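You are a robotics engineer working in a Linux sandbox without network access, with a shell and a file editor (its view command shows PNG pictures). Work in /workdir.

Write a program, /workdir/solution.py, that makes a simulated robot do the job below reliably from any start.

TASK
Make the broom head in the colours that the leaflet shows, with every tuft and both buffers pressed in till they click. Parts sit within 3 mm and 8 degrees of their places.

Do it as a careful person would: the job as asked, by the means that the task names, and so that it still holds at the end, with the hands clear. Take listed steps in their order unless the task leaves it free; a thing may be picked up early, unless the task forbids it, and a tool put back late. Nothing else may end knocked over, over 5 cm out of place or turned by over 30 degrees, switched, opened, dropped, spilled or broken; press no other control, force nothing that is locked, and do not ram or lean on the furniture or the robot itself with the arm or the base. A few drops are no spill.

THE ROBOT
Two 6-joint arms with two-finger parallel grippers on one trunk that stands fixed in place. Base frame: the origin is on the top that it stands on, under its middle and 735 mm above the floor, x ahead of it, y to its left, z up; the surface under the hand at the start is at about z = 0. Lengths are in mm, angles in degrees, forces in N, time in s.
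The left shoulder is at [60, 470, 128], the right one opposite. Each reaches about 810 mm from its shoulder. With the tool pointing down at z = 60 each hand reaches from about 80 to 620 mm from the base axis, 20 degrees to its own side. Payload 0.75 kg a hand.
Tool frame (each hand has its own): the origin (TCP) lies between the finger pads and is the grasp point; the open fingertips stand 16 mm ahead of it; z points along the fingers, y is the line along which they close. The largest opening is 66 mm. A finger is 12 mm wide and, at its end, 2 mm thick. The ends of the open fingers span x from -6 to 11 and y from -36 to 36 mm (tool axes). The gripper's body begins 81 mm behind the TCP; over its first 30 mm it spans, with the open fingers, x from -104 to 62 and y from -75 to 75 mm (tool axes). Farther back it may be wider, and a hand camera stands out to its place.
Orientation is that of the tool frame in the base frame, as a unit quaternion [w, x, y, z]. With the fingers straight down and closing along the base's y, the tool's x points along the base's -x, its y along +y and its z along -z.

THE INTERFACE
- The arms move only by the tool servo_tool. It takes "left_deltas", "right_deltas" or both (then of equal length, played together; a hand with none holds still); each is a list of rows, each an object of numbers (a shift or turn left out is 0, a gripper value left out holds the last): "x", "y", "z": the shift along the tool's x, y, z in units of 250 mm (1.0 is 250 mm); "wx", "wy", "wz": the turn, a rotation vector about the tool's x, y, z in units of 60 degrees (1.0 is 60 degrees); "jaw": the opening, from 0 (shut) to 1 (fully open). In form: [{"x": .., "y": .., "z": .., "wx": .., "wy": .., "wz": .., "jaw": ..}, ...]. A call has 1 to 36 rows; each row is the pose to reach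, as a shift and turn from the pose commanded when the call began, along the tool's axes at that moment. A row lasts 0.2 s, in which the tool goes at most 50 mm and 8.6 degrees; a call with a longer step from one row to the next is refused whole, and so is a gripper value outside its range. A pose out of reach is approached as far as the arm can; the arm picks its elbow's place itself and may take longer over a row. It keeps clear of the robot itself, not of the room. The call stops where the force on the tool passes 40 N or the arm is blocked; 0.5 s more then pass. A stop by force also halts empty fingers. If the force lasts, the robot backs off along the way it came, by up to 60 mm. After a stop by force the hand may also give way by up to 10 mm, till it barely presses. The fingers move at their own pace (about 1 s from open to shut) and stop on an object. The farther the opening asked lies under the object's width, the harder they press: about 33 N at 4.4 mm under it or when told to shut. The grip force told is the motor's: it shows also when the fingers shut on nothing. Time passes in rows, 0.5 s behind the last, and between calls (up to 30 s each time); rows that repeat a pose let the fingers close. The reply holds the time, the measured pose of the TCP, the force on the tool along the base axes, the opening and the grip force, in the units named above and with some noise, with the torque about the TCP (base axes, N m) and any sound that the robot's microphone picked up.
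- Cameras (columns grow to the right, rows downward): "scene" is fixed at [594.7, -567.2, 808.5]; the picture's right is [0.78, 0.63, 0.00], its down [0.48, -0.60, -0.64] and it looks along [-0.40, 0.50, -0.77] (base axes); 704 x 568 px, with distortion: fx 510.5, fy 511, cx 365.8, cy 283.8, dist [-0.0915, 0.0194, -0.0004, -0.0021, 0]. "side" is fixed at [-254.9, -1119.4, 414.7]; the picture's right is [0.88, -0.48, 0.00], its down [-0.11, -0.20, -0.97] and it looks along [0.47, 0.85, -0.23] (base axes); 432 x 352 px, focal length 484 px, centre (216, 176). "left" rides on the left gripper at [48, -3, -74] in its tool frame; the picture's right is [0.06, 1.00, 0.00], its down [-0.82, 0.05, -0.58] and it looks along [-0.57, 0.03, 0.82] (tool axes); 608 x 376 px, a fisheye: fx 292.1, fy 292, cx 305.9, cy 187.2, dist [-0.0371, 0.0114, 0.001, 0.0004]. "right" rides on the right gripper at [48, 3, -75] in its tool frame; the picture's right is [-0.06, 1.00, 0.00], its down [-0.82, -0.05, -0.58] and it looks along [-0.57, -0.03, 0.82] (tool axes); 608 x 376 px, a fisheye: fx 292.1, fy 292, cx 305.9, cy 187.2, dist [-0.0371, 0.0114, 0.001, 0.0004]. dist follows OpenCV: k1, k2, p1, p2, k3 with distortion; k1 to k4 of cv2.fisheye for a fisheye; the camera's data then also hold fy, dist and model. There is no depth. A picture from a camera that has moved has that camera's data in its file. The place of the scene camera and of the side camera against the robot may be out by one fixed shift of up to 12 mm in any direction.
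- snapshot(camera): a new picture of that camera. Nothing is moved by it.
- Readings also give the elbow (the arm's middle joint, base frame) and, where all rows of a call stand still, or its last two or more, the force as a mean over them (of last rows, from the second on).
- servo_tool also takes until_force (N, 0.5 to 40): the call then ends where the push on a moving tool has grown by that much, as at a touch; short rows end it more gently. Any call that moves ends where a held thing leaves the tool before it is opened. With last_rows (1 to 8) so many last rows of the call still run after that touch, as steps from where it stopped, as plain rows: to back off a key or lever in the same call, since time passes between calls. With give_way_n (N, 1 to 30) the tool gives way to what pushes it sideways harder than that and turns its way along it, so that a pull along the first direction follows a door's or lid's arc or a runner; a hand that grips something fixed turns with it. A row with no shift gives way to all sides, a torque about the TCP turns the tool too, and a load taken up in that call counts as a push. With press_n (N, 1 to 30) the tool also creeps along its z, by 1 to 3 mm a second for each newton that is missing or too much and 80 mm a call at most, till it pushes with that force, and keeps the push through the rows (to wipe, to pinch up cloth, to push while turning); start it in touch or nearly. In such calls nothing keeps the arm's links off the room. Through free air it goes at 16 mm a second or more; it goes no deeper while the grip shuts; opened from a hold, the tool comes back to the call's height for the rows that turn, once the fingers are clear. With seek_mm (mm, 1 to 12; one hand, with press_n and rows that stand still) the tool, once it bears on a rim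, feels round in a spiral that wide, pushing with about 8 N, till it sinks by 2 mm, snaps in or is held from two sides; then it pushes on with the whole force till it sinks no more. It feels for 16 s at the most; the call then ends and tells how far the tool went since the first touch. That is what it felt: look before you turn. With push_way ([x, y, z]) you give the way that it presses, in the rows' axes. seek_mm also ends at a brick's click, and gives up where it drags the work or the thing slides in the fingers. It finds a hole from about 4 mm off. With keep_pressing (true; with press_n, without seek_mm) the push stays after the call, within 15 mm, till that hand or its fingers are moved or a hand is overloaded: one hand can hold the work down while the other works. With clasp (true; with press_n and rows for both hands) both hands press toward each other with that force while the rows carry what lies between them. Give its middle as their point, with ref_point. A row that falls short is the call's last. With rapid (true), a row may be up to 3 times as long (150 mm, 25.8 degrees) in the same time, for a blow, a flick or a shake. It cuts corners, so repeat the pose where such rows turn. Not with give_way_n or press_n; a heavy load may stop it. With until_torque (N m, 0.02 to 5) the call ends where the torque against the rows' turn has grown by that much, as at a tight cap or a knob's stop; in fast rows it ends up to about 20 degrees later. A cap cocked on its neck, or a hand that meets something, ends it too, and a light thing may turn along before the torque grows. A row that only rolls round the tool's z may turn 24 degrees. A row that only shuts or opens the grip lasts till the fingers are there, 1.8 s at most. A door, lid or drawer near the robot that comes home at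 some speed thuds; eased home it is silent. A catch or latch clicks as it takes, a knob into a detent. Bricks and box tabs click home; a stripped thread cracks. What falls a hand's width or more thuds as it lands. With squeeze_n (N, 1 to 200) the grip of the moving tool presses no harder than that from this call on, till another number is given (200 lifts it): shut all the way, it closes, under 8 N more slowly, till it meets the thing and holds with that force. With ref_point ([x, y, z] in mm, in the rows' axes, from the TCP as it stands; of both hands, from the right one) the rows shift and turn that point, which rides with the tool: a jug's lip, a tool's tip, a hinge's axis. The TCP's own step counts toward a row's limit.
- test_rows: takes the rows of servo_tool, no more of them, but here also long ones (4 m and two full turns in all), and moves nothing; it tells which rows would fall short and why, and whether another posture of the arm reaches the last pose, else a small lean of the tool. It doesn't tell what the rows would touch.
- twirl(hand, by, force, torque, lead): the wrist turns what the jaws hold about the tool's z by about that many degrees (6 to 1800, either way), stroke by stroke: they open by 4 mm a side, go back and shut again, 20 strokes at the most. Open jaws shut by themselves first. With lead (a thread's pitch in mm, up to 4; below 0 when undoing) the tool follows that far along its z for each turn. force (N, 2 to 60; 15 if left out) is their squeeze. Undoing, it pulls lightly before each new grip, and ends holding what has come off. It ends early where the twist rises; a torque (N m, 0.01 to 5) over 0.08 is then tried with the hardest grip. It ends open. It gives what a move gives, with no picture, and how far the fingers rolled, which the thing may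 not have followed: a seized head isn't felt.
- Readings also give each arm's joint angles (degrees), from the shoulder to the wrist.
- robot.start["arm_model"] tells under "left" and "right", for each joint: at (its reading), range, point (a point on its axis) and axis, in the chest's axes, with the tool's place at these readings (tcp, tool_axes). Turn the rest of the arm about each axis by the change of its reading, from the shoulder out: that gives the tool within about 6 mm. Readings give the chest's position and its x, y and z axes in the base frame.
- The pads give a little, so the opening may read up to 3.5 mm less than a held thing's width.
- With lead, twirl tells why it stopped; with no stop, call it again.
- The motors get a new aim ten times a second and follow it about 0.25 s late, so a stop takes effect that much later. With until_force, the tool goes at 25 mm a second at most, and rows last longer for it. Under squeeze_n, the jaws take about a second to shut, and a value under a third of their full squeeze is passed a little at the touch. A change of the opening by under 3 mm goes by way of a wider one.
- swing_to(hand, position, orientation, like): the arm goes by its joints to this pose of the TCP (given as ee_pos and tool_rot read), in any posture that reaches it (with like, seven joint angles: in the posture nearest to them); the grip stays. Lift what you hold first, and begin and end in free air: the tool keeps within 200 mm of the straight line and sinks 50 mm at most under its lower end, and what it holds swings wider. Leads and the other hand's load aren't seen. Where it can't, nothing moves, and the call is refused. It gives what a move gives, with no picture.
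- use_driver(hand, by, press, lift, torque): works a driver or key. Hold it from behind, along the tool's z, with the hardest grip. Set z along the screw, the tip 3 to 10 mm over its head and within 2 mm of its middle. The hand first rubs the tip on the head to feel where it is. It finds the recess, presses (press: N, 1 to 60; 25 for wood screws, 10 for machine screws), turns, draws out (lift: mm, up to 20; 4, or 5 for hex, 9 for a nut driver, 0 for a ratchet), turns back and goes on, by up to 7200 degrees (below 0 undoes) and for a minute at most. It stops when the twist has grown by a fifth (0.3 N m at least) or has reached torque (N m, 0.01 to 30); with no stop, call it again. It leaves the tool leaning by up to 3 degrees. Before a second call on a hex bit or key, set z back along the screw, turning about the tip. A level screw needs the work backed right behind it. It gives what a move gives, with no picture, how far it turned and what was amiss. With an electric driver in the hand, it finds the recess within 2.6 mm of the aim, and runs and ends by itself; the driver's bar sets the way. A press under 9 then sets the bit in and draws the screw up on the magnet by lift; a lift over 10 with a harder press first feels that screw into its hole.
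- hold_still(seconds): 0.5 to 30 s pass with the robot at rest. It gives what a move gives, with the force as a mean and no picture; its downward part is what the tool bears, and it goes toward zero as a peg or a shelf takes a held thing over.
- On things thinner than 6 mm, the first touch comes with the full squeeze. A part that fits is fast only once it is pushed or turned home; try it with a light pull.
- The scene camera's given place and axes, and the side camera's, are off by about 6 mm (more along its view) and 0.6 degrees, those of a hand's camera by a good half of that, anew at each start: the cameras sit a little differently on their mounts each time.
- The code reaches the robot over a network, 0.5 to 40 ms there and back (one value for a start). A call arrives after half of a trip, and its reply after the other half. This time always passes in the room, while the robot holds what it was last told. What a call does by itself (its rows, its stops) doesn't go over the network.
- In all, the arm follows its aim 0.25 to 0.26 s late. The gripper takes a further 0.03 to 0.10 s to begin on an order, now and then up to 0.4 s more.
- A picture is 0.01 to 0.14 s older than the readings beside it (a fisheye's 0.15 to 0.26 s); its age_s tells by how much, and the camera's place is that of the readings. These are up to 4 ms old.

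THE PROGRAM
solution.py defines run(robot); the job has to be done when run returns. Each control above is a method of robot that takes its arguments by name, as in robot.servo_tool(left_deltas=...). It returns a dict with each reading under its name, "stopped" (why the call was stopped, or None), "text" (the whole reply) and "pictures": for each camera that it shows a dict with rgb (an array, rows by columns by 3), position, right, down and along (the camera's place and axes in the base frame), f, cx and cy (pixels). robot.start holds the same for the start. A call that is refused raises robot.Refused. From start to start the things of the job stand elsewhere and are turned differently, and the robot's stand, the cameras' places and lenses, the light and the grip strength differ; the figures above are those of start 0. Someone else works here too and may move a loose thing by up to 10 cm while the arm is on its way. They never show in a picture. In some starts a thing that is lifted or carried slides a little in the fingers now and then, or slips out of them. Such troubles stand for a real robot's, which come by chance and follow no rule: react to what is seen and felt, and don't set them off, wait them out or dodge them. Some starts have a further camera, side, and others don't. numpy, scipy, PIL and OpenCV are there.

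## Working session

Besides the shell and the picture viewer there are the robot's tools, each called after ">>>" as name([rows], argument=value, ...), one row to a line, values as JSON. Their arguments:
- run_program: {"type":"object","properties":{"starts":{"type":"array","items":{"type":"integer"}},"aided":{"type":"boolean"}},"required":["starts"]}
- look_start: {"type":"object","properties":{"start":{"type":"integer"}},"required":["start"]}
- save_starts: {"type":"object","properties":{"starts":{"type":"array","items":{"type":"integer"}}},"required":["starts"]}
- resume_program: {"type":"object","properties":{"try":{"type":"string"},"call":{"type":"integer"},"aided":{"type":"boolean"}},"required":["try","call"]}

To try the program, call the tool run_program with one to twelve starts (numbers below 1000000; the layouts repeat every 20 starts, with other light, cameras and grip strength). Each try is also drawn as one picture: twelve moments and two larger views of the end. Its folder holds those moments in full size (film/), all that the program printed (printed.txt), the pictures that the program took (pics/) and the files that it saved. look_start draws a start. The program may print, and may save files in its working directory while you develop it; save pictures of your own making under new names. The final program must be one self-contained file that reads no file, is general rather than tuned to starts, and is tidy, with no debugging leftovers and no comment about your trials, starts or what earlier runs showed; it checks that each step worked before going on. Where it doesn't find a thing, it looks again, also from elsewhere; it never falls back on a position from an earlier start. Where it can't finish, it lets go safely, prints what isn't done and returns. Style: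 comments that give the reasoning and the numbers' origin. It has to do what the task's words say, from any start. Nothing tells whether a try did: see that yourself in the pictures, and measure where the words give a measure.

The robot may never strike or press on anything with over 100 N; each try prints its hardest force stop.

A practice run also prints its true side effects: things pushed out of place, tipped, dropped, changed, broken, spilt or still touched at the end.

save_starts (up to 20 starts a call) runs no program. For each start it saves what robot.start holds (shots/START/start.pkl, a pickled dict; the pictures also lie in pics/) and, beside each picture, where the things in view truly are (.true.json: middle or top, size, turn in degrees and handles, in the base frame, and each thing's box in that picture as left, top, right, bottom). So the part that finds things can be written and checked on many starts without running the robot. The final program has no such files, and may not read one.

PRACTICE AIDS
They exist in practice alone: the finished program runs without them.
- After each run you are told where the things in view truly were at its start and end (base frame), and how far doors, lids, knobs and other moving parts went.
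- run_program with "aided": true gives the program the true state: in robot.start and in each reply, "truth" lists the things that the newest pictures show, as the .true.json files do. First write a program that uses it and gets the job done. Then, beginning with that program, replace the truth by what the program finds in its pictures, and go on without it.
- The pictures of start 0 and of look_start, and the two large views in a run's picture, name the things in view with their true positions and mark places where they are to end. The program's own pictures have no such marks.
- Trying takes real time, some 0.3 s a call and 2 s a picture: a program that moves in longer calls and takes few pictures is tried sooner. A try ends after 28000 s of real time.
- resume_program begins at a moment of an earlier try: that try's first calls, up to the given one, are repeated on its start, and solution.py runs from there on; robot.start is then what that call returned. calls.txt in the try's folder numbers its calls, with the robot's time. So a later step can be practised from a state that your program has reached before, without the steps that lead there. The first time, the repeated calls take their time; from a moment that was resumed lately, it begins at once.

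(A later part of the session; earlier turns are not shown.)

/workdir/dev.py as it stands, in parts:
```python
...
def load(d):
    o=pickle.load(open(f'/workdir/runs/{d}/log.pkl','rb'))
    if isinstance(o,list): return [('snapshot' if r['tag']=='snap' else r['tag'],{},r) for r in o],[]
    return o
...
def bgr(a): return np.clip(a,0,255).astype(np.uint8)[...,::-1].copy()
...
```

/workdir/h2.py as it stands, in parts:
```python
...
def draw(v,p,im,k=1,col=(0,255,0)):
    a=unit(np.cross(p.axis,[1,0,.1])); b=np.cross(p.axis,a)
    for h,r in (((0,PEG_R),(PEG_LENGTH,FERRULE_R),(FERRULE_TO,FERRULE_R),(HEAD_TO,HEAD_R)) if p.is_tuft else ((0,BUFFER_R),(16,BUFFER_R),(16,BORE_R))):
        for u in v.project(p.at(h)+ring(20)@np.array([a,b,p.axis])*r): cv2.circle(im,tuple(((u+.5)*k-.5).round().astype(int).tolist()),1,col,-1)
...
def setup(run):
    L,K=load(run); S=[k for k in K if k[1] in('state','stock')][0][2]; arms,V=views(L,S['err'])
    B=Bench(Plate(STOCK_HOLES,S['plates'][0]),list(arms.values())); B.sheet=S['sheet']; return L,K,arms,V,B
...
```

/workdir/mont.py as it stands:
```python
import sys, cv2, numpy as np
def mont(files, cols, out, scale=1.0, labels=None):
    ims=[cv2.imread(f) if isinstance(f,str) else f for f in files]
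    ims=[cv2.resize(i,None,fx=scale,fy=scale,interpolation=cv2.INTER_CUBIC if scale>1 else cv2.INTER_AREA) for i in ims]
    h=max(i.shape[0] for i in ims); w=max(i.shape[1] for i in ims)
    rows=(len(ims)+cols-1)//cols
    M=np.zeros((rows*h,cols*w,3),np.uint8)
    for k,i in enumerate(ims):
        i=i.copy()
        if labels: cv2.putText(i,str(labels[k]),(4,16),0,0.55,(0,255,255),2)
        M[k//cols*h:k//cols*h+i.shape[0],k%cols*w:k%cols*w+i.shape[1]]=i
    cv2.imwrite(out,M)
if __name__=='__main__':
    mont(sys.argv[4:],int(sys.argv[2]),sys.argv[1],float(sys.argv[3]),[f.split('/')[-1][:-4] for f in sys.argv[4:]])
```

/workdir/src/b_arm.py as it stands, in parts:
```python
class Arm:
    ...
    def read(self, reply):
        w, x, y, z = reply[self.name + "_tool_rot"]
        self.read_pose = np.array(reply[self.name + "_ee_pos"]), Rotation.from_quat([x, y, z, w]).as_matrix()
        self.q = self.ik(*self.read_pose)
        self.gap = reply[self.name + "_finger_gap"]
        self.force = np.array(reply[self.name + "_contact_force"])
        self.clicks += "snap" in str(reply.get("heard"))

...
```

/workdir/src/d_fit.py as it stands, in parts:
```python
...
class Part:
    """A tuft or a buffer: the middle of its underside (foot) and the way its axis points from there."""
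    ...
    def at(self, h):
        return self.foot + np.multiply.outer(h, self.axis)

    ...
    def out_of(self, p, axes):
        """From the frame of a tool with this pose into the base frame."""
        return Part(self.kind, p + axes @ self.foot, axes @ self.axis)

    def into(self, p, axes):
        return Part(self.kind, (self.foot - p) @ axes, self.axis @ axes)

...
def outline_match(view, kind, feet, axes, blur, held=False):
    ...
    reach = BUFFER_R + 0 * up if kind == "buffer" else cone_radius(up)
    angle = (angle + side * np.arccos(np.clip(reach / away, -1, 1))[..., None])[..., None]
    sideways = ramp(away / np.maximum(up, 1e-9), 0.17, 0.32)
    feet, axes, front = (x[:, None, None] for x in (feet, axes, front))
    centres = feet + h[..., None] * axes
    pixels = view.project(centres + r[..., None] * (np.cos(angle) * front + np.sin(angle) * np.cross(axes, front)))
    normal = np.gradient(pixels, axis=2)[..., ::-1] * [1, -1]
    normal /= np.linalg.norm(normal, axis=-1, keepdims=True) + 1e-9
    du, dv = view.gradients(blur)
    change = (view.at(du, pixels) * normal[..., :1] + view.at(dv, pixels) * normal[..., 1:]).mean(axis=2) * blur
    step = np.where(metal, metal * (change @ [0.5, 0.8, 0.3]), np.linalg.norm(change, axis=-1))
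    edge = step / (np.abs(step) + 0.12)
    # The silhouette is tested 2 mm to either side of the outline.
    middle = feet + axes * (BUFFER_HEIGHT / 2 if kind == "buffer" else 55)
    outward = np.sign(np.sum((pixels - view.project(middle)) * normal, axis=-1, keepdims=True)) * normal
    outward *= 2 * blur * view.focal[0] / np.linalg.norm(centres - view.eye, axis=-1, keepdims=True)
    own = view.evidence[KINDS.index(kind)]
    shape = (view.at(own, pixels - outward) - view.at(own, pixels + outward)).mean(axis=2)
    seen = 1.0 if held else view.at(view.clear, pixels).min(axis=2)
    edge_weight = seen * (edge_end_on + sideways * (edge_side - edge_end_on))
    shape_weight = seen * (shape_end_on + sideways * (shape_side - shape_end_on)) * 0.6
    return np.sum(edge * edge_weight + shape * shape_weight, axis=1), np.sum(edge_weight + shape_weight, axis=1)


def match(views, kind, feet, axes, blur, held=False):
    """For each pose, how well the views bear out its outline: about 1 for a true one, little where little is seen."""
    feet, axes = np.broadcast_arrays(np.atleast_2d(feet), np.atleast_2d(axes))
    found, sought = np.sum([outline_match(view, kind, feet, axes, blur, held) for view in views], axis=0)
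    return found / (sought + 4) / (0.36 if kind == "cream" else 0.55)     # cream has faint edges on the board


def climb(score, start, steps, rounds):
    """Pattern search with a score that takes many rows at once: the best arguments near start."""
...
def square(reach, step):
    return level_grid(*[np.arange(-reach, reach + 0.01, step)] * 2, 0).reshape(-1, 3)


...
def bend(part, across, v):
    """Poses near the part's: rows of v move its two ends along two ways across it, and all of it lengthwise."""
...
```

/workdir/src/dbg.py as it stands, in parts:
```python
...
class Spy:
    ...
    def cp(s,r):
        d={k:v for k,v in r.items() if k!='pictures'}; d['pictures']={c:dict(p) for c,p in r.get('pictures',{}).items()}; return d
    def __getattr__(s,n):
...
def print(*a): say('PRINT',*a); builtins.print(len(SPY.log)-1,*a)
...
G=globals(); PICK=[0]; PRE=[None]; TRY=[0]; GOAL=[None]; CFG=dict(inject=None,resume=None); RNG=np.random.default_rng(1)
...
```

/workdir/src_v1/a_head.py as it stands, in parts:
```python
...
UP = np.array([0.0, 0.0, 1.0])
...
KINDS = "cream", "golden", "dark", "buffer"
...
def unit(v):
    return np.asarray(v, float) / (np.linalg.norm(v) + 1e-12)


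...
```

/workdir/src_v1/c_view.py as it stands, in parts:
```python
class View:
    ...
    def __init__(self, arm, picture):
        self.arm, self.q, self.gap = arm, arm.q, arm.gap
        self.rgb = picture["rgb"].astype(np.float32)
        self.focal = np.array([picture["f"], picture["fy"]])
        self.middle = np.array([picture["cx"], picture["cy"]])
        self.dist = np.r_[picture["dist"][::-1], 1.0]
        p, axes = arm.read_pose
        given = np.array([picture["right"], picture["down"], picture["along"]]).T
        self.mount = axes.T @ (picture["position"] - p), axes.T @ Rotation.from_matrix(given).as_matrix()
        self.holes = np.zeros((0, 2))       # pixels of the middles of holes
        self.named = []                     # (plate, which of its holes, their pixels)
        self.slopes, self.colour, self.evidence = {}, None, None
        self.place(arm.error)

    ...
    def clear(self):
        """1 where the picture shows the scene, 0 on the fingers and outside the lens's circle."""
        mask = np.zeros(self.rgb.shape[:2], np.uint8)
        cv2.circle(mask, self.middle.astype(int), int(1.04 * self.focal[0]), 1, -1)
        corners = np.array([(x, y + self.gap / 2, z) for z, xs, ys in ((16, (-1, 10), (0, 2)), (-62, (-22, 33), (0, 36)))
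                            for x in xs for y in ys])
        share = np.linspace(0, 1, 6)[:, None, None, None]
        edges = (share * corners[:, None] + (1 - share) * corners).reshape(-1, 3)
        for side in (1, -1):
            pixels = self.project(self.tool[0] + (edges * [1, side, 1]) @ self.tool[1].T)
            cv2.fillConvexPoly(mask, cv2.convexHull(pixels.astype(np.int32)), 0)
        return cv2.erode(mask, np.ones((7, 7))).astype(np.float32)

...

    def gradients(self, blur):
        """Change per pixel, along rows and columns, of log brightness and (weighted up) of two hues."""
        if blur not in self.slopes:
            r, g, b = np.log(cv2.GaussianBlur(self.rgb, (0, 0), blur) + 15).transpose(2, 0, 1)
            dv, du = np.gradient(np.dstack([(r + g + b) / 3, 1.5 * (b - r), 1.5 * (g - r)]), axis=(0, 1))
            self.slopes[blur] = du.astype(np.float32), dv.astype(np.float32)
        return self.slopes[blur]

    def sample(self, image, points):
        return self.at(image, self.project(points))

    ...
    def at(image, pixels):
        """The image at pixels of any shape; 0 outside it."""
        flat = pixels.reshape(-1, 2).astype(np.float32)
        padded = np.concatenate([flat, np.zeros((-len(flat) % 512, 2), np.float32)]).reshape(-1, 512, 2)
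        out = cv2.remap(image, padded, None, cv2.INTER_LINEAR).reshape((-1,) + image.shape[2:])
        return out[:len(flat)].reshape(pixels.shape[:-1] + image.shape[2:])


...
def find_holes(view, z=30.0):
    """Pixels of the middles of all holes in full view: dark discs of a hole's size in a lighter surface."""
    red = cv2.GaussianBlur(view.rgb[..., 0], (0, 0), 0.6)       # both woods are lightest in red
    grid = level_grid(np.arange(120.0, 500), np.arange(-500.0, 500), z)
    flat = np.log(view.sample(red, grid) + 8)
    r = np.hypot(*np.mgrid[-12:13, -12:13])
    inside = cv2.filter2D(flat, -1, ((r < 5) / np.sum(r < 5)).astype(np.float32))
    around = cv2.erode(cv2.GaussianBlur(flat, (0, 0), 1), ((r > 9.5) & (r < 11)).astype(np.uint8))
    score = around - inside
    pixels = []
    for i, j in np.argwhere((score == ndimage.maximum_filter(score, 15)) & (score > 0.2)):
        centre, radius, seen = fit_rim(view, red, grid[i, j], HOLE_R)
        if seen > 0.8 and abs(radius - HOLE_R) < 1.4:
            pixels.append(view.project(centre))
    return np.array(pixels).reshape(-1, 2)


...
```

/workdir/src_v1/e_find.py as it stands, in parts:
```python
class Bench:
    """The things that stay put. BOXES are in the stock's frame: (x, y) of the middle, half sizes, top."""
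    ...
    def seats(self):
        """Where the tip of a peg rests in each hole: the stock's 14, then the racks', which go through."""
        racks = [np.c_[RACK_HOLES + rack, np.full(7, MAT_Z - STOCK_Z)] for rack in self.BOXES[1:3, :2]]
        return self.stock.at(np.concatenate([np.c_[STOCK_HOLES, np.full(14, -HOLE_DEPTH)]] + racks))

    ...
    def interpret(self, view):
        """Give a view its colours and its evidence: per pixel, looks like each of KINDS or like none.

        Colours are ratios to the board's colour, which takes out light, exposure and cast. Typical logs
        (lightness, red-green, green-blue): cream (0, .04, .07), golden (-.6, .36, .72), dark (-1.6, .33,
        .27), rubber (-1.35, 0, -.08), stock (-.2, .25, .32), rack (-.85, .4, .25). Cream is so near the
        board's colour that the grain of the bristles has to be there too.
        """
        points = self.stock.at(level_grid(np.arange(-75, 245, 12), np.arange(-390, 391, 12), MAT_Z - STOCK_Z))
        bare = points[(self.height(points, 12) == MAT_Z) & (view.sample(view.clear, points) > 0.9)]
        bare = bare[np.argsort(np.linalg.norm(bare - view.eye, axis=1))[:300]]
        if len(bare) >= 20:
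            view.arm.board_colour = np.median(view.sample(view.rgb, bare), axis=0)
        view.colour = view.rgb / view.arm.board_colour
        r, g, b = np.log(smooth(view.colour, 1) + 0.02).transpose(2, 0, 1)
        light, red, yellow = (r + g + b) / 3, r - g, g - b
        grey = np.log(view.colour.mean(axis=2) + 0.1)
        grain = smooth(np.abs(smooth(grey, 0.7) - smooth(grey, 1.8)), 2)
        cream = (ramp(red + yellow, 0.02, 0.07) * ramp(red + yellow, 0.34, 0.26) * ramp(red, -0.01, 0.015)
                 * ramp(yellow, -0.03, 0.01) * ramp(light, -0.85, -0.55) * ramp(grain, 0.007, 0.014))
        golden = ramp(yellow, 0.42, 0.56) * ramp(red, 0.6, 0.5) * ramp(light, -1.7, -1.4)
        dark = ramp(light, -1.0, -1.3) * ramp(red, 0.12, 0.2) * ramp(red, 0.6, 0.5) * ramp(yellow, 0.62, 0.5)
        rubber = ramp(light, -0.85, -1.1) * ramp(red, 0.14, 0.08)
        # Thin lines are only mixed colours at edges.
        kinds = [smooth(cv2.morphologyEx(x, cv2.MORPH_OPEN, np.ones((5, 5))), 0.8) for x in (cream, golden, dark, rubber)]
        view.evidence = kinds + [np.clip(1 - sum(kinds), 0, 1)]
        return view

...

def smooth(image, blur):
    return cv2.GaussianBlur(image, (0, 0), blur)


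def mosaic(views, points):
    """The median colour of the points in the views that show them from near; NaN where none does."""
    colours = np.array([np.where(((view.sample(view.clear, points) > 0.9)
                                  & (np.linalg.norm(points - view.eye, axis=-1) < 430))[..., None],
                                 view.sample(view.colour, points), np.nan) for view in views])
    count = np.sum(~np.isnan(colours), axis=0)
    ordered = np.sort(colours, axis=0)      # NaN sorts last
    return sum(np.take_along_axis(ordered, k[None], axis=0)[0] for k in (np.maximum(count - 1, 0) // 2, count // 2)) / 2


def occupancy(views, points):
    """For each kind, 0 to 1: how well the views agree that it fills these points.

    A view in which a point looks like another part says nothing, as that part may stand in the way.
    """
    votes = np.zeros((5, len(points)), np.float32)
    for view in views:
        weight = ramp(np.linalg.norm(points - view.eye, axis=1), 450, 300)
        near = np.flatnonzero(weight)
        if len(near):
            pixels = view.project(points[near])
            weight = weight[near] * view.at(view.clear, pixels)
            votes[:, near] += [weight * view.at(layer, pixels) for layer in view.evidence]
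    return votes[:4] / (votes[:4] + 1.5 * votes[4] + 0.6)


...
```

View /workdir/v/a.png

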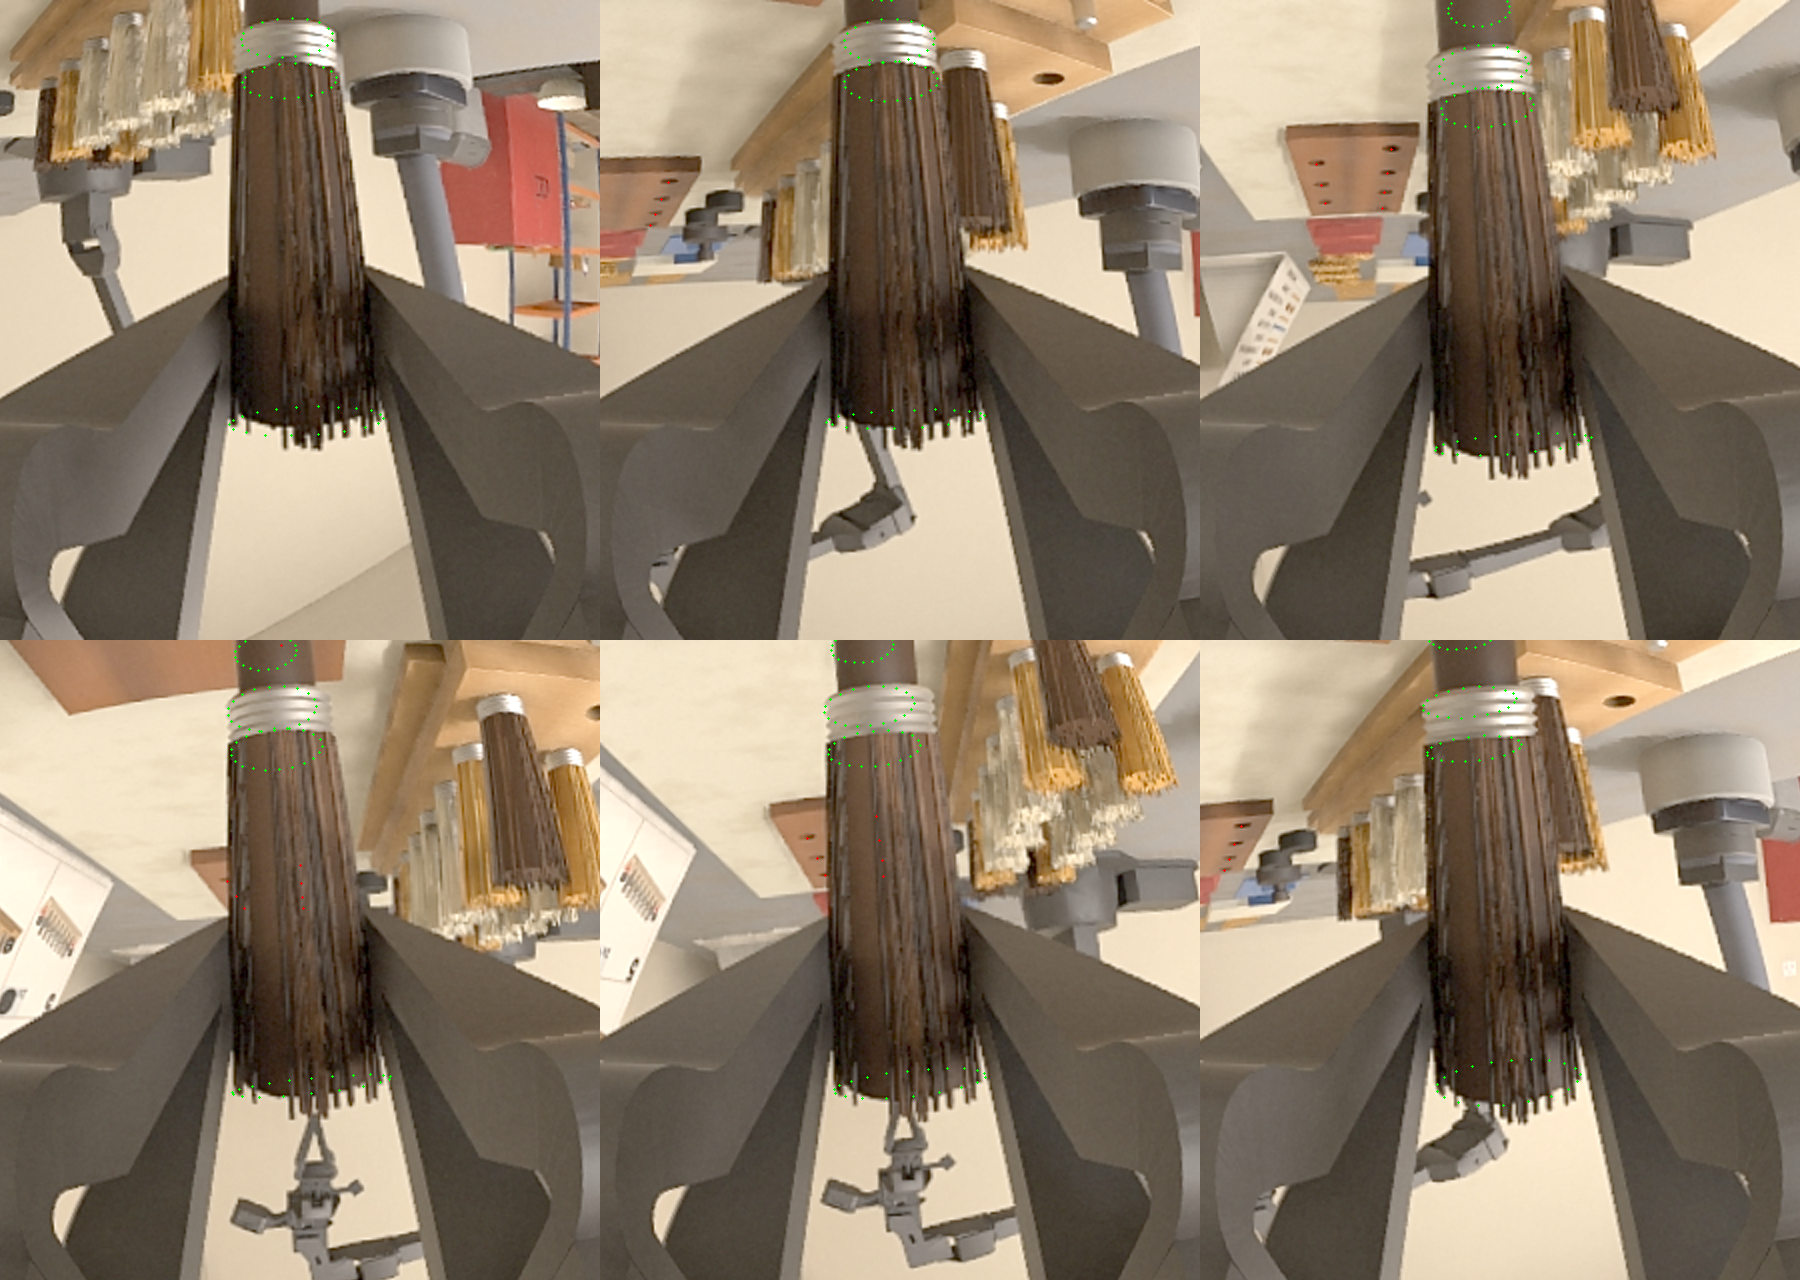

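```bash
cd /workdir && sed -n 672,687p runs/016_start16/calls.txt | tr '\n' ';'; cat > h5.py <<'EOF'
from h2 import *
ims=[]
for run,ii in (('016_start16',(621,)),('016_start16',(955,)),('016_start3',(426,)),('016_start3',(648,))):
  L,K,arms,V,B=setup(run)
  i,t,k=[x for x in K if x[1]=='held' and x[0]>=ii[0]-3][0]
  v=B.interpret(V[i]); p=Part(*k['prior']); f=Part(*k['part'])
  print(run,i,'prior',p.into(*v.tool).foot,p.into(*v.tool).axis,'fit',f.into(*v.tool).foot,f.into(*v.tool).axis,k['q'], match([v],p.kind,p.foot,p.axis,1.0,True))
  closing=v.tool[1][:,1]; across=np.array([np.cross(closing,p.axis),closing])
  for d in range(-12,13,3):
    sc=lambda w: match([v],p.kind,*bend(p,across,np.c_[w[:,0],w[:,1],w[:,0]+d,w[:,2],w[:,3]]),1.0,True)
    w=climb(sc,np.zeros(4),[1.]*4,4); print(d,w,sc(w[None]))
  im=cv2.resize(bgr(255*(v.rgb/220)**.55),None,fx=3,fy=3,interpolation=cv2.INTER_CUBIC); draw(v,p,im,3); draw(v,f,im,3,(0,0,255))
  ims.append(im[:900,700:1150])
mont(ims,4,'v/a.png')
EOF
python3 h5.py
```

```text
672 1009.2 s hold_still;673 1009.4 s snapshot;674 1011.8 s servo_tool;675 1012.9 s servo_tool;676 1014.0 s servo_tool;677 1015.2 s servo_tool;678 1016.3 s servo_tool;679 1019.3 s servo_tool;680 1039.8 s servo_tool;681 1070.7 s servo_tool;682 1101.6 s servo_tool;683 1132.6 s servo_tool;684 1155.4 s servo_tool;685 1156.5 s servo_tool;686 1157.7 s servo_tool;687 1158.8 s servo_tool;016_start16 621 prior [61.17 -0.   29.66] [-0.93  0.   -0.37] fit [60.49  0.41 32.01] [-0.87 -0.   -0.49] 0.9744305054986147 [0.55]
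-12 [-3.    1.25 -0.25  3.12] [0.69]
-9 [-1.88  0.25  0.12  0.12] [0.66]
-6 [-2.75  0.25  0.    0.12] [0.69]
-3 [ 2.5   1.25  0.12 -1.25] [0.84]
0 [ 1.    1.25  0.   -1.5 ] [0.89]
3 [-1.38  1.25  0.   -1.5 ] [0.92]
6 [-4.12  1.12  0.12 -1.5 ] [0.94]
9 [-0.5   0.62  2.12  1.5 ] [0.6]
12 [-1.38 -0.88  2.75  0.62] [0.62]
016_start16 955 prior [60.61 -0.   31.78] [-0.93  0.   -0.38] fit [61.8   3.88 29.59] [-0.89 -0.06 -0.46] 0.8790149867026426 [0.43]
-12 [-1.5  -0.5   2.38 -1.  ] [0.71]
-9 [-0.12 -0.25  3.12  0.  ] [0.67]
-6 [-1.62 -0.5   3.25  0.12] [0.68]
-3 [ 0.75  0.25  1.5  -2.12] [0.76]
0 [-0.88  0.    2.5  -2.25] [0.83]
3 [-3.5  -0.62  3.25 -2.25] [0.87]
6 [ 0.    2.   -2.88 -0.62] [0.47]
9 [-2.5  -0.12 -0.62  1.38] [0.5]
12 [-3.38  1.12 -0.88  0.  ] [0.49]
016_start3 426 prior [56.94  0.   39.34] [-0.85  0.   -0.52] fit [53.73  2.88 43.08] [-0.79 -0.05 -0.61] 1.0055193174968324 [0.53]
-12 [2.12 0.   2.75 5.38] [0.75]
-9 [ 1.25 -0.12  2.88  5.  ] [0.77]
-6 [2.25 0.75 2.5  3.25] [0.8]
-3 [ 1.12 -0.88  2.75  2.38] [0.86]
0 [-0.75 -0.88  2.75  2.12] [0.91]
3 [-0.5  -1.12  2.38  0.5 ] [0.96]
6 [-3.   -0.88  2.25  0.38] [1.]
9 [-5.62 -1.    2.25  0.12] [1.]
12 [-7.38 -1.38  2.38 -0.88] [0.97]
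016_start3 646 prior [49.77 -0.   48.87] [-0.74  0.   -0.67] fit [42.95  0.23 51.1 ] [-0.67 -0.01 -0.75] 0.9260057552316782 [0.34]
-12 [ 9.5   0.88 -0.38 -5.5 ] [0.46]
-9 [ 4.5  -0.25  0.   -3.  ] [0.44]
-6 [ 0.25 -0.5  -0.12 -0.88] [0.42]
-3 [ 4.38 -1.12  0.12  4.75] [0.89]
0 [ 2.12 -1.    0.12  4.75] [0.93]
3 [ 0.12 -0.62 -0.12  4.38] [0.93]
6 [-1.12 -1.12  0.12  3.12] [0.93]
9 [-3.75 -0.62  0.12  2.88] [0.91]
12 [-6.5   0.    0.12  2.75] [0.89]
```

View /workdir/v/a.png

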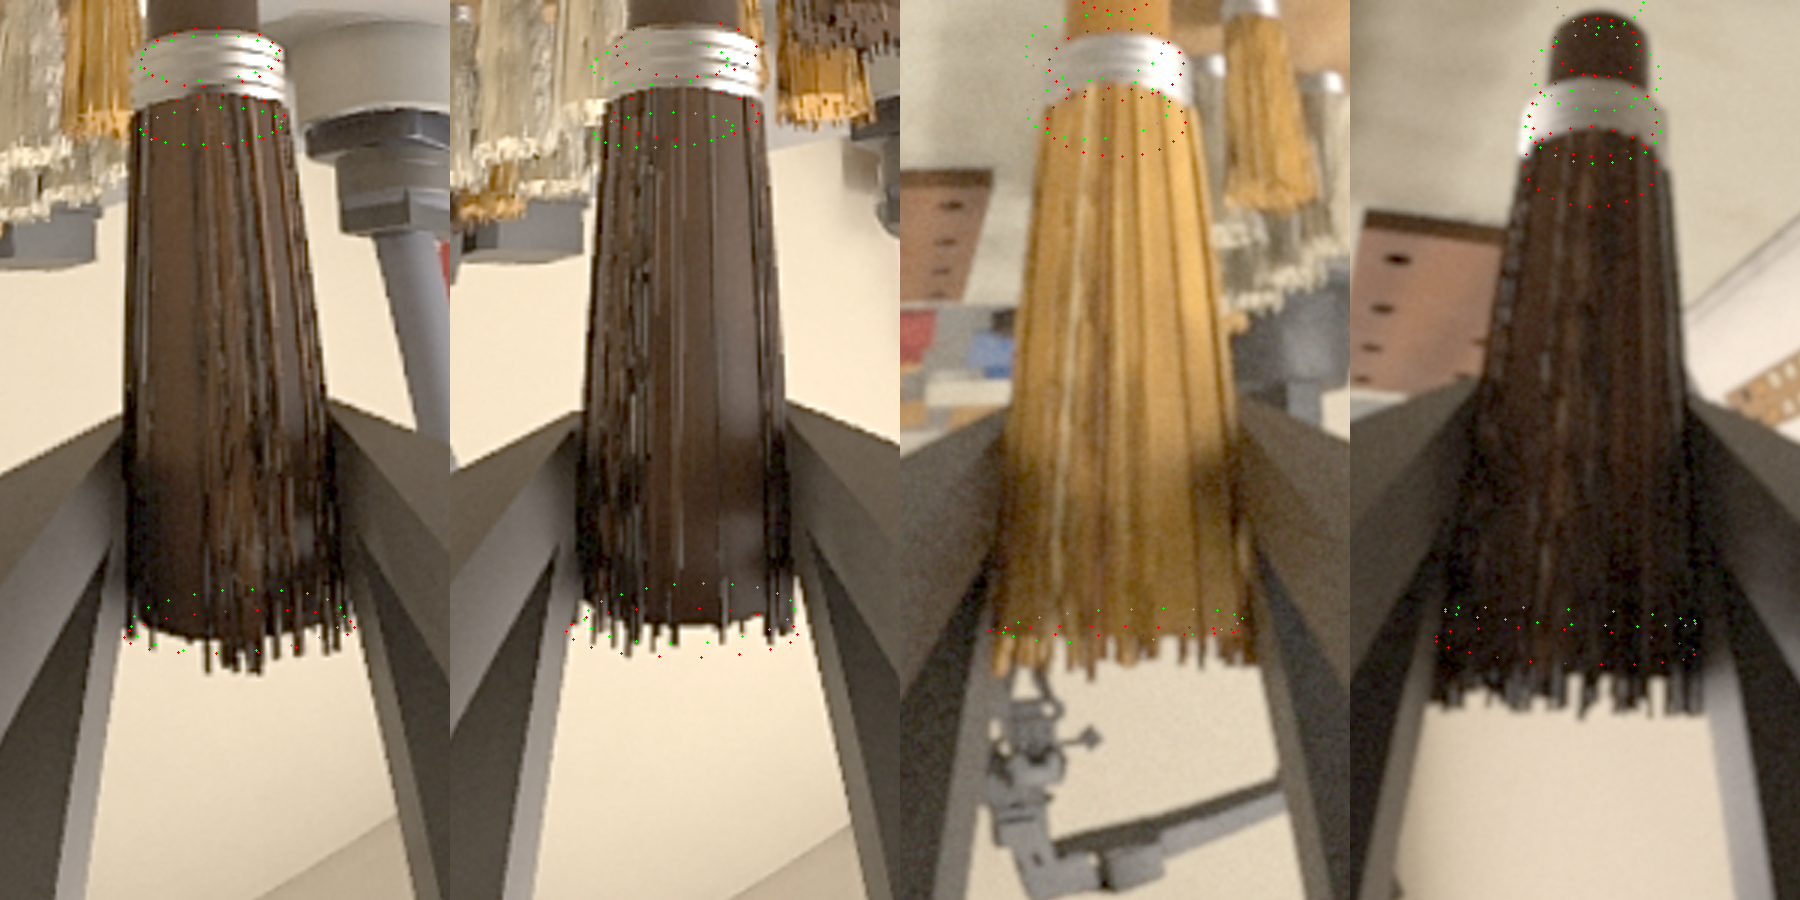

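```bash
cd /workdir && python3 - <<'EOF'
def sub(f,*pairs):
    s=open(f).read()
    for a,b in pairs:
        assert s.count(a)==1,(f,a,s.count(a)); s=s.replace(a,b)
    open(f,'w').write(s)
s=open('src/c_view.py').read()
old=s[s.index("    def gradients"):s.index("    def sample")]
sub('src/c_view.py',
('self.rgb = picture["rgb"].astype(np.float32)','self.rgb = picture["rgb"]'),
('        self.slopes, self.colour, self.evidence = {}, None, None\n','        self.board_colour = self.evidence = None        # see Bench.interpret\n'),
('return cv2.erode(mask, np.ones((7, 7))).astype(np.float32)','return cv2.erode(mask, np.ones((7, 7)))'),
(old,'''    @lru_cache(16)
    def tones(self, blur):
        """The logs of brightness and (weighted up) of two hues."""
        r, g, b = np.log(smooth(self.rgb, blur) + 15).transpose(2, 0, 1)
        return np.dstack([(r + g + b) / 3, 1.5 * (b - r), 1.5 * (g - r)])

'''),
('        return out[:len(flat)].reshape(pixels.shape[:-1] + image.shape[2:])\n','''        return out[:len(flat)].reshape(pixels.shape[:-1] + image.shape[2:]).astype(np.float32)


def smooth(image, blur):
    return cv2.GaussianBlur(image.astype(np.float32), (0, 0), blur)
'''),
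('red = cv2.GaussianBlur(view.rgb[..., 0], (0, 0), 0.6)','red = smooth(view.rgb[..., 0], 0.6)'),
('cv2.erode(cv2.GaussianBlur(flat, (0, 0), 1),','cv2.erode(smooth(flat, 1),'))
sub('src/d_fit.py',
('''    du, dv = view.gradients(blur)
    change = (view.at(du, pixels) * normal[..., :1] + view.at(dv, pixels) * normal[..., 1:]).mean(axis=2) * blur
''','''    tones = view.tones(blur)
    change = (view.at(tones, pixels + normal) - view.at(tones, pixels - normal)).mean(axis=2) * blur / 2
'''),
('view.at(own, pixels + outward)).mean(axis=2)','view.at(own, pixels + outward)).mean(axis=2) / 255'))
sub('src/e_find.py',
('''        view.colour = view.rgb / view.arm.board_colour
        r, g, b = np.log(smooth(view.colour, 1) + 0.02).transpose(2, 0, 1)''','''        view.board_colour = view.arm.board_colour
        colour = view.rgb / view.board_colour
        r, g, b = np.log(smooth(colour, 1) + 0.02).transpose(2, 0, 1)'''),
('np.log(view.colour.mean(axis=2) + 0.1)','np.log(colour.mean(axis=2) + 0.1)'),
('''        kinds = [smooth(cv2.morphologyEx(x, cv2.MORPH_OPEN, np.ones((5, 5))), 0.8) for x in (cream, golden, dark, rubber)]
        view.evidence = kinds + [np.clip(1 - sum(kinds), 0, 1)]
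''','''        view.evidence = [(255 * smooth(cv2.morphologyEx(x, cv2.MORPH_OPEN, np.ones((5, 5))), 0.8)).astype(np.uint8)
                         for x in (cream, golden, dark, rubber)]
'''),
('Give a view its colours and its evidence: per pixel, looks like each of KINDS or like none.','Give a view its evidence: for each of KINDS a picture, 0 to 255, of what looks like it.'),
('''def smooth(image, blur):
    return cv2.GaussianBlur(image, (0, 0), blur)


''',''),
('view.sample(view.colour, points), np.nan)','view.sample(view.rgb, points) / view.board_colour, np.nan)'),
('''            votes[:, near] += [weight * view.at(layer, pixels) for layer in view.evidence]
''','''            looks = np.array([view.at(layer, pixels) for layer in view.evidence]) / 255
            votes[:, near] += weight * np.vstack([looks, np.clip(1 - looks.sum(axis=0), 0, 1)])
'''))
for f in ('src/spy.py','src/dbg.py'):
    sub(f,("d['pictures']={c:dict(p) for c,p in r.get('pictures',{}).items()}","d['pictures']={c:{a:b for a,b in p.items() if a!='rgb'} for c,p in r.get('pictures',{}).items()}"))
sub('dev.py',("    return o\n","""    import os
    files=iter(sorted((f for f in os.listdir(f'/workdir/runs/{d}/pics') if f.endswith('png') and not f.startswith('000')),key=lambda f:int(f.split('_')[0])))
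    for n,k,r in o[0][1:]:
        for c,p in r.get('pictures',{}).items():
            if 'rgb' not in p:
                f=next(files); assert c in f; p['rgb']=cv2.imread(f'/workdir/runs/{d}/pics/{f}')[...,::-1].copy()
    return o
"""))
EOF
python3 - <<'EOF'
from dev import *
import os
L,K=load('016_start3'); files=sorted((f for f in os.listdir('runs/016_start3/pics') if f.endswith('png') and not f.startswith('000')),key=lambda f:int(f.split('_')[0]))
P=[p for n,k,r in L[1:] for c,p in r['pictures'].items()]; print(len(P),len(files)); print(np.abs(cv2.imread('runs/016_start3/pics/'+files[-1])[...,::-1].astype(int)-P[-1]['rgb']).max(), P[-1]['rgb'].dtype)
EOF
cat m12.py; time python3 h3.py | head -8
```

```text
112 112
0 uint8
from dev import *
import time,sys,dev
for s in sys.argv[1:]:
    arms,V,st,racks,T=scene(s if '_' in s else f'009_start{s}'); B=Bench(st,list(arms.values())); t=time.time()
    for v in V: B.interpret(v)
    B.find_sheet(V); r=B.read_leaflet(V); t1=time.time(); f,m,red,blue,pic=B.dbg
    print(s,r and ''.join(k[0] for k in r),'| red',np.sort(red)[[3,4,7,8]],'blue',np.sort(blue)[[7,8]],end=' ')
    dev.DBG.clear(); P=Search(V,B,[]).parts(dict(cream=6,golden=4,dark=4,buffer=2)); print('time',round(time.time()-t1,1)); TP={}; used=set(); D=[]; FP={}
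    seen=set()
    for q,f,p in dev.DBG:
        if id(p) in seen: continue
        seen.add(id(p))
        c=p.at(p.length/2); d=[np.linalg.norm(c-t['centre']) if p.kind in t['name'] else 999 for t in T]; k=np.argmin(d)
        if p in P:
            if d[k]>14: print('   FALSE',p.kind,p.foot.round(),p.axis,np.array([q,f])); continue
            TP.setdefault(p.kind,[]).append([q,f]); used.add(k)
            if p.axis[2]<1 or T[k]['tilt']: print('   tilted',p.kind,c-T[k]['centre'],p.foot,p.axis,round(np.degrees(np.arccos(p.axis[2]))),T[k]['tilt'],np.array([q,f]))
            else: D.append((p.kind,c,np.array(T[k]['centre'])))
        elif d[k]>14 and f>.2: FP[p.kind]=max(FP.get(p.kind,0),round(float(q),2))
    A=np.array([np.r_[t[:2],1] for _,c,t in D]); Y=np.array([c[:2] for _,c,t in D]); R=Y-A@np.linalg.lstsq(A,Y,rcond=None)[0]
    print('   ',*[(k,np.min(x,0).round(2).tolist()) for k,x in TP.items()],'false',FP,'err',np.linalg.norm(R,axis=1).max().round(1),max(abs(c[2]-t[2]) for _,c,t in D),'missed',[(t['name'],t['tilt']) for k,t in enumerate(T) if k not in used])
    pickle.dump(([(p.kind,p.foot,p.axis) for p in P],B.sheet,st.place),open(f'/tmp/parts{s}.pkl','wb'))
010_start0 gauge [-3.14 -1.38  0.  ] [ 0.43 -0.01  0.  ] rms [0.   0.09 0.  ]
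010_start9 gauge [-3.03  1.48  0.  ] [-0.65  0.    0.  ] rms [0.   0.14 0.  ]
010_start14 gauge [2.29 1.   0.  ] [-0.11  0.    0.  ] rms [0.   0.02 0.  ]
('cream',) 21 [-0.53  0.02  0.49] [1.67 0.8  1.91]
('010_start0', 'left', True) 9 [-1.4   0.63 -0.41] [1.27 0.57 1.29]
('010_start0', 'right', True) 7 [ 0.04 -0.86  1.53] [1.03 0.44 1.12]
('golden',) 12 [ 0.37 -0.31  1.33] [0.95 0.45 1.09]
('dark',) 13 [-0.16 -0.31  0.75] [0.97 0.98 1.17]
real	0m14.335s
user	0m13.935s
sys	0m0.530s
```

```bash
cd /workdir && cat > h6.py <<'EOF'
from h2 import *
import dev
def gauge(L,B):
    T={}
    for n,k,r in L[:480]:
        for t in r.get('truth') or []:
            if 'tuft' in t['name'] and abs(t['centre'][2]-62)<1.5:
                s=min(range(14),key=lambda j:math.dist(B.seats[j][:2],t['centre'][:2]))
                if math.dist(B.seats[s][:2],t['centre'][:2])<10: T[s]=np.array(t['centre'])-B.seats[s]-[0,0,40]
    S=np.array([B.seats[s] for s in T]); G=np.array(list(T.values()))
    g=G.mean(0); m=S.mean(0); d=S-m; yaw=np.sum(d[:,0]*(G-g)[:,1]-d[:,1]*(G-g)[:,0])/np.sum(d[:,:2]**2)
    return lambda c: g+yaw*np.cross(UP,c-m)
def cases(runs):
  for run in runs:
    L,K,arms,V,B=setup(run); ga=gauge(L,B); n=9; chain=[]
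    for i,t,k in K:
        if t=='look':
            if chain: yield run,chain
            chain=[]; n=0
        if t=='held' and n<(2 if k['part'][0]!='buffer' else 1) and (i<600 or '010' not in run):
            n+=1; v=B.interpret(V[i]); p=Part(*k['part']); c=p.at(p.length/2)
            tr=min([t for t in L[i][2]['truth'] if p.kind in t['name']],key=lambda t:math.dist(t['centre'],c))
            chain.append((i,v,Part(*k['prior']).into(*v.tool),np.array(tr['centre'])-ga(c),tr['tilt']))
    if chain: yield run,chain
def evaluate(C,fit,verbose=False):
    out={}
    for run,chain in C:
        held=chain[0][2]; lean=math.degrees(math.acos(-held.axis[2]))
        for i,v,_,c,tilt in chain:
            p=held.out_of(*v.tool); q=fit(v,p); held=p.into(*v.tool)
        d=c-p.at(p.length/2); x=unit(v.tool[1][:,0]*[1,1,0]) if lean<40 else unit(v.tool[1][:,2]*[1,1,0])
        row=[d@x,d@v.tool[1][:,1],d[2],math.degrees(math.acos(min(1,p.axis[2])))-tilt,q]
        out.setdefault(p.kind if lean<40 else 'lean',[]).append(row)
        if verbose and (lean>40 or abs(row[0])>2.5): print('   ',run,i,p.kind,round(lean),np.array(row),tilt)
    for k,d in out.items(): print(' ',k,len(d),'mean',np.mean(d,0),'rms',np.sqrt(np.mean(np.square(d),0))[:4],'minq',np.min(d,0)[4].round(2))
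def make(c,s,sb=None):
  def fit(view,part):
    closing = view.tool[1][:, 1]
    across = np.array([np.cross(closing, part.axis), closing])
    expected = np.array([5, 1.2, 9, 4, 4.0] if part.is_tuft else [5, 1.2, 6, 1.5, 3.0])
    S=np.array(s if part.is_tuft else sb or s)
    def score(v, blur):
        return match([view], part.kind, *bend(part, across, v), blur, held=True) - c * np.sum(np.log1p((v / S) ** 2), axis=1)
    v = np.zeros(5)
    for moved in ((0, 2), (0, 4), (2, 3), (0, 4)):
        trials = np.tile(v, (169, 1))
        trials[:, moved] += square(2, 1 / 3)[:, :2] * expected[list(moved)]
        v = trials[score(trials, 2.0).argmax()]
    for blur, step, rounds in ((1.6, 1.0, 1), (1.0, 0.5, 3)):
        v = climb(lambda v: score(v, blur), v, [step] * 5, rounds)
    (part.foot,), (part.axis,) = bend(part, across, v[None])
    return match([view], part.kind, part.foot, part.axis, 1.0, held=True)[0]
  return fit
if __name__=='__main__':
    C=list(cases(['010_start0','010_start9','010_start14','016_start3','016_start16']))
    print('prior'); evaluate(C,lambda v,p:0,True)
    print('old'); evaluate(C,fit_held,True)
    for c,s in ((.02,(1.5,1.2,2.5,3,3)),(.04,(1.5,1.2,2.5,3,3)),(.04,(1.,1.2,2.,3,3))):
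        print(c,s); evaluate(C,make(c,s,(2.5,1.2,2.5,1.2,2)),True)
EOF
time python3 h6.py
```

```text
prior
    016_start3 430 golden 58 [-1.43  1.62  0.85  5.73  0.  ] 1
    016_start3 649 dark 48 [ 1.25 -1.12  6.49  1.46  0.  ] 5
    016_start16 624 dark 68 [-0.84  1.38 -0.96 -2.7   0.  ] 10
    016_start16 958 dark 68 [-2.04  2.36 -1.38 -3.04  0.  ] 10
    016_start16 1220 dark 90 [-0.58 -1.   -2.49  0.32  0.  ] 85
    016_start16 1316 dark 48 [-2.51 -0.63  0.27 -2.24  0.  ] 4
  cream 30 mean [0.15 0.02 0.58 0.21 0.  ] rms [1.09 1.06 1.28 0.67] minq 0.0
  golden 20 mean [0.05 0.04 0.62 0.41 0.  ] rms [1.07 1.04 2.22 0.74] minq 0.0
  dark 20 mean [-0.35  0.11  0.74  0.36  0.  ] rms [1.01 1.27 1.54 0.81] minq 0.0
  buffer 12 mean [ 0.13  0.26  0.37 -0.32  0.  ] rms [0.96 1.07 1.56 0.72] minq 0.0
  lean 6 mean [-1.02  0.44  0.46 -0.08  0.  ] rms [1.59 1.46 2.94 3.07] minq 0.0
old
    010_start0 192 cream 14 [-2.69 -0.27 -1.78 -2.92  1.14] 4
    010_start9 136 cream 14 [-2.83 -0.22  4.21  8.57  0.76] 0
    010_start14 136 cream 14 [3.31 1.04 1.31 2.16 0.92] 1
    016_start3 430 golden 58 [-1.   -0.25  0.48 -0.44  0.97] 1
    016_start3 649 dark 48 [ 1.31 -1.1   0.35 -2.51  0.93] 5
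    016_start16 624 dark 68 [ 2.93  1.04 -1.07 -9.58  0.86] 10
    016_start16 958 dark 68 [ 3.21  1.12 -0.69 -7.94  0.95] 10
    016_start16 1220 dark 90 [-0.79  0.16 -3.97 -3.67  0.96] 85
    016_start16 1316 dark 48 [-0.11  1.24  0.16 -3.72  1.  ] 4
  cream 30 mean [-0.08 -0.17  0.72  0.53  0.96] rms [1.58 0.83 1.82 2.32] minq 0.7
  golden 20 mean [ 0.18 -0.35  0.98 -0.49  0.99] rms [1.09 0.59 1.7  1.15] minq 0.88
  dark 20 mean [-0.42 -0.25  0.48 -0.84  0.94] rms [1.06 1.02 1.31 1.43] minq 0.84
  buffer 12 mean [-0.38  0.08 -0.53  1.02  0.98] rms [1.   0.85 1.05 1.34] minq 0.92
  lean 6 mean [ 0.92  0.37 -0.79 -4.64  0.95] rms [1.93 0.93 1.72 5.61] minq 0.86
0.02 (1.5, 1.2, 2.5, 3, 3)
    016_start3 430 golden 58 [-1.27 -0.3   0.42  0.28  0.97] 1
    016_start3 649 dark 48 [-0.91 -1.44  2.06 -0.63  0.9 ] 5
    016_start16 624 dark 68 [ 2.36  1.02 -0.75 -9.59  0.86] 10
    016_start16 958 dark 68 [ 2.77  1.11 -0.24 -5.96  0.96] 10
    016_start16 1220 dark 90 [ 1.05  0.08 -2.85 -4.74  1.01] 85
    016_start16 1316 dark 48 [-0.28  1.24  0.16 -3.08  1.  ] 4
  cream 30 mean [ 0.09 -0.29  0.65  0.08  0.95] rms [1.16 0.85 1.67 1.45] minq 0.68
  golden 20 mean [ 0.42 -0.41  1.2  -0.18  0.98] rms [0.92 0.65 1.84 0.88] minq 0.88
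  dark 20 mean [-0.08 -0.31  0.89 -0.74  0.93] rms [0.66 1.   1.36 0.99] minq 0.83
  buffer 12 mean [-0.34  0.09 -0.48  0.87  0.98] rms [1.02 0.85 1.11 1.15] minq 0.91
  lean 6 mean [ 0.62  0.29 -0.2  -3.95  0.95] rms [1.68 1.   1.48 5.16] minq 0.86
0.04 (1.5, 1.2, 2.5, 3, 3)
    016_start3 430 golden 58 [-2.48  0.1   0.84  1.86  0.94] 1
    016_start3 649 dark 48 [-0.49 -1.34  1.52 -0.29  0.9 ] 5
    016_start16 624 dark 68 [ 1.17  0.66 -0.17 -9.04  0.87] 10
    016_start16 958 dark 68 [-1.29  1.01  1.07 -4.91  0.89] 10
    016_start16 1220 dark 90 [ 1.77  0.02 -1.17 -2.33  0.98] 85
    016_start16 1316 dark 48 [-2.41  1.5   2.06 -3.61  1.  ] 4
  cream 30 mean [ 0.24 -0.25  0.76 -0.16  0.95] rms [0.89 0.9  1.41 1.05] minq 0.68
  golden 20 mean [ 0.24 -0.3   0.94 -0.37  0.98] rms [0.7  0.55 1.61 0.75] minq 0.84
  dark 20 mean [ 0.01 -0.27  0.99 -0.7   0.93] rms [0.65 1.01 1.36 0.99] minq 0.84
  buffer 12 mean [-0.23  0.09 -0.29  0.59  0.97] rms [1.05 0.87 1.06 0.92] minq 0.91
  lean 6 mean [-0.62  0.33  0.69 -3.05  0.93] rms [1.75 0.96 1.28 4.61] minq 0.87
0.04 (1.0, 1.2, 2.0, 3, 3)
    016_start3 430 golden 58 [-1.37 -0.11 -0.26  4.63  0.9 ] 1
    016_start3 649 dark 48 [-0.29 -1.34  1.25  0.06  0.89] 5
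    016_start16 624 dark 68 [ 1.46  0.66 -0.41 -9.46  0.85] 10
    016_start16 958 dark 68 [-1.62  1.03  1.23 -4.42  0.88] 10
    016_start16 1220 dark 90 [ 1.31  0.01 -1.34 -1.64  0.96] 85
    016_start16 1316 dark 48 [-2.5   1.51  2.06 -3.7   1.  ] 4
  cream 30 mean [ 0.31 -0.24  0.75  0.03  0.94] rms [0.92 0.91 1.31 0.87] minq 0.65
  golden 20 mean [ 0.26 -0.3   0.97 -0.25  0.97] rms [0.75 0.56 1.65 0.69] minq 0.83
  dark 20 mean [ 0.09 -0.31  1.08 -0.48  0.93] rms [0.63 1.03 1.44 0.82] minq 0.84
  buffer 12 mean [-0.23  0.09 -0.29  0.59  0.97] rms [1.05 0.87 1.06 0.92] minq 0.91
  lean 6 mean [-0.5   0.29  0.42 -2.42  0.92] rms [1.56 0.96 1.25 4.95] minq 0.85
real	1m34.205s
user	1m33.464s
sys	0m0.747s
```

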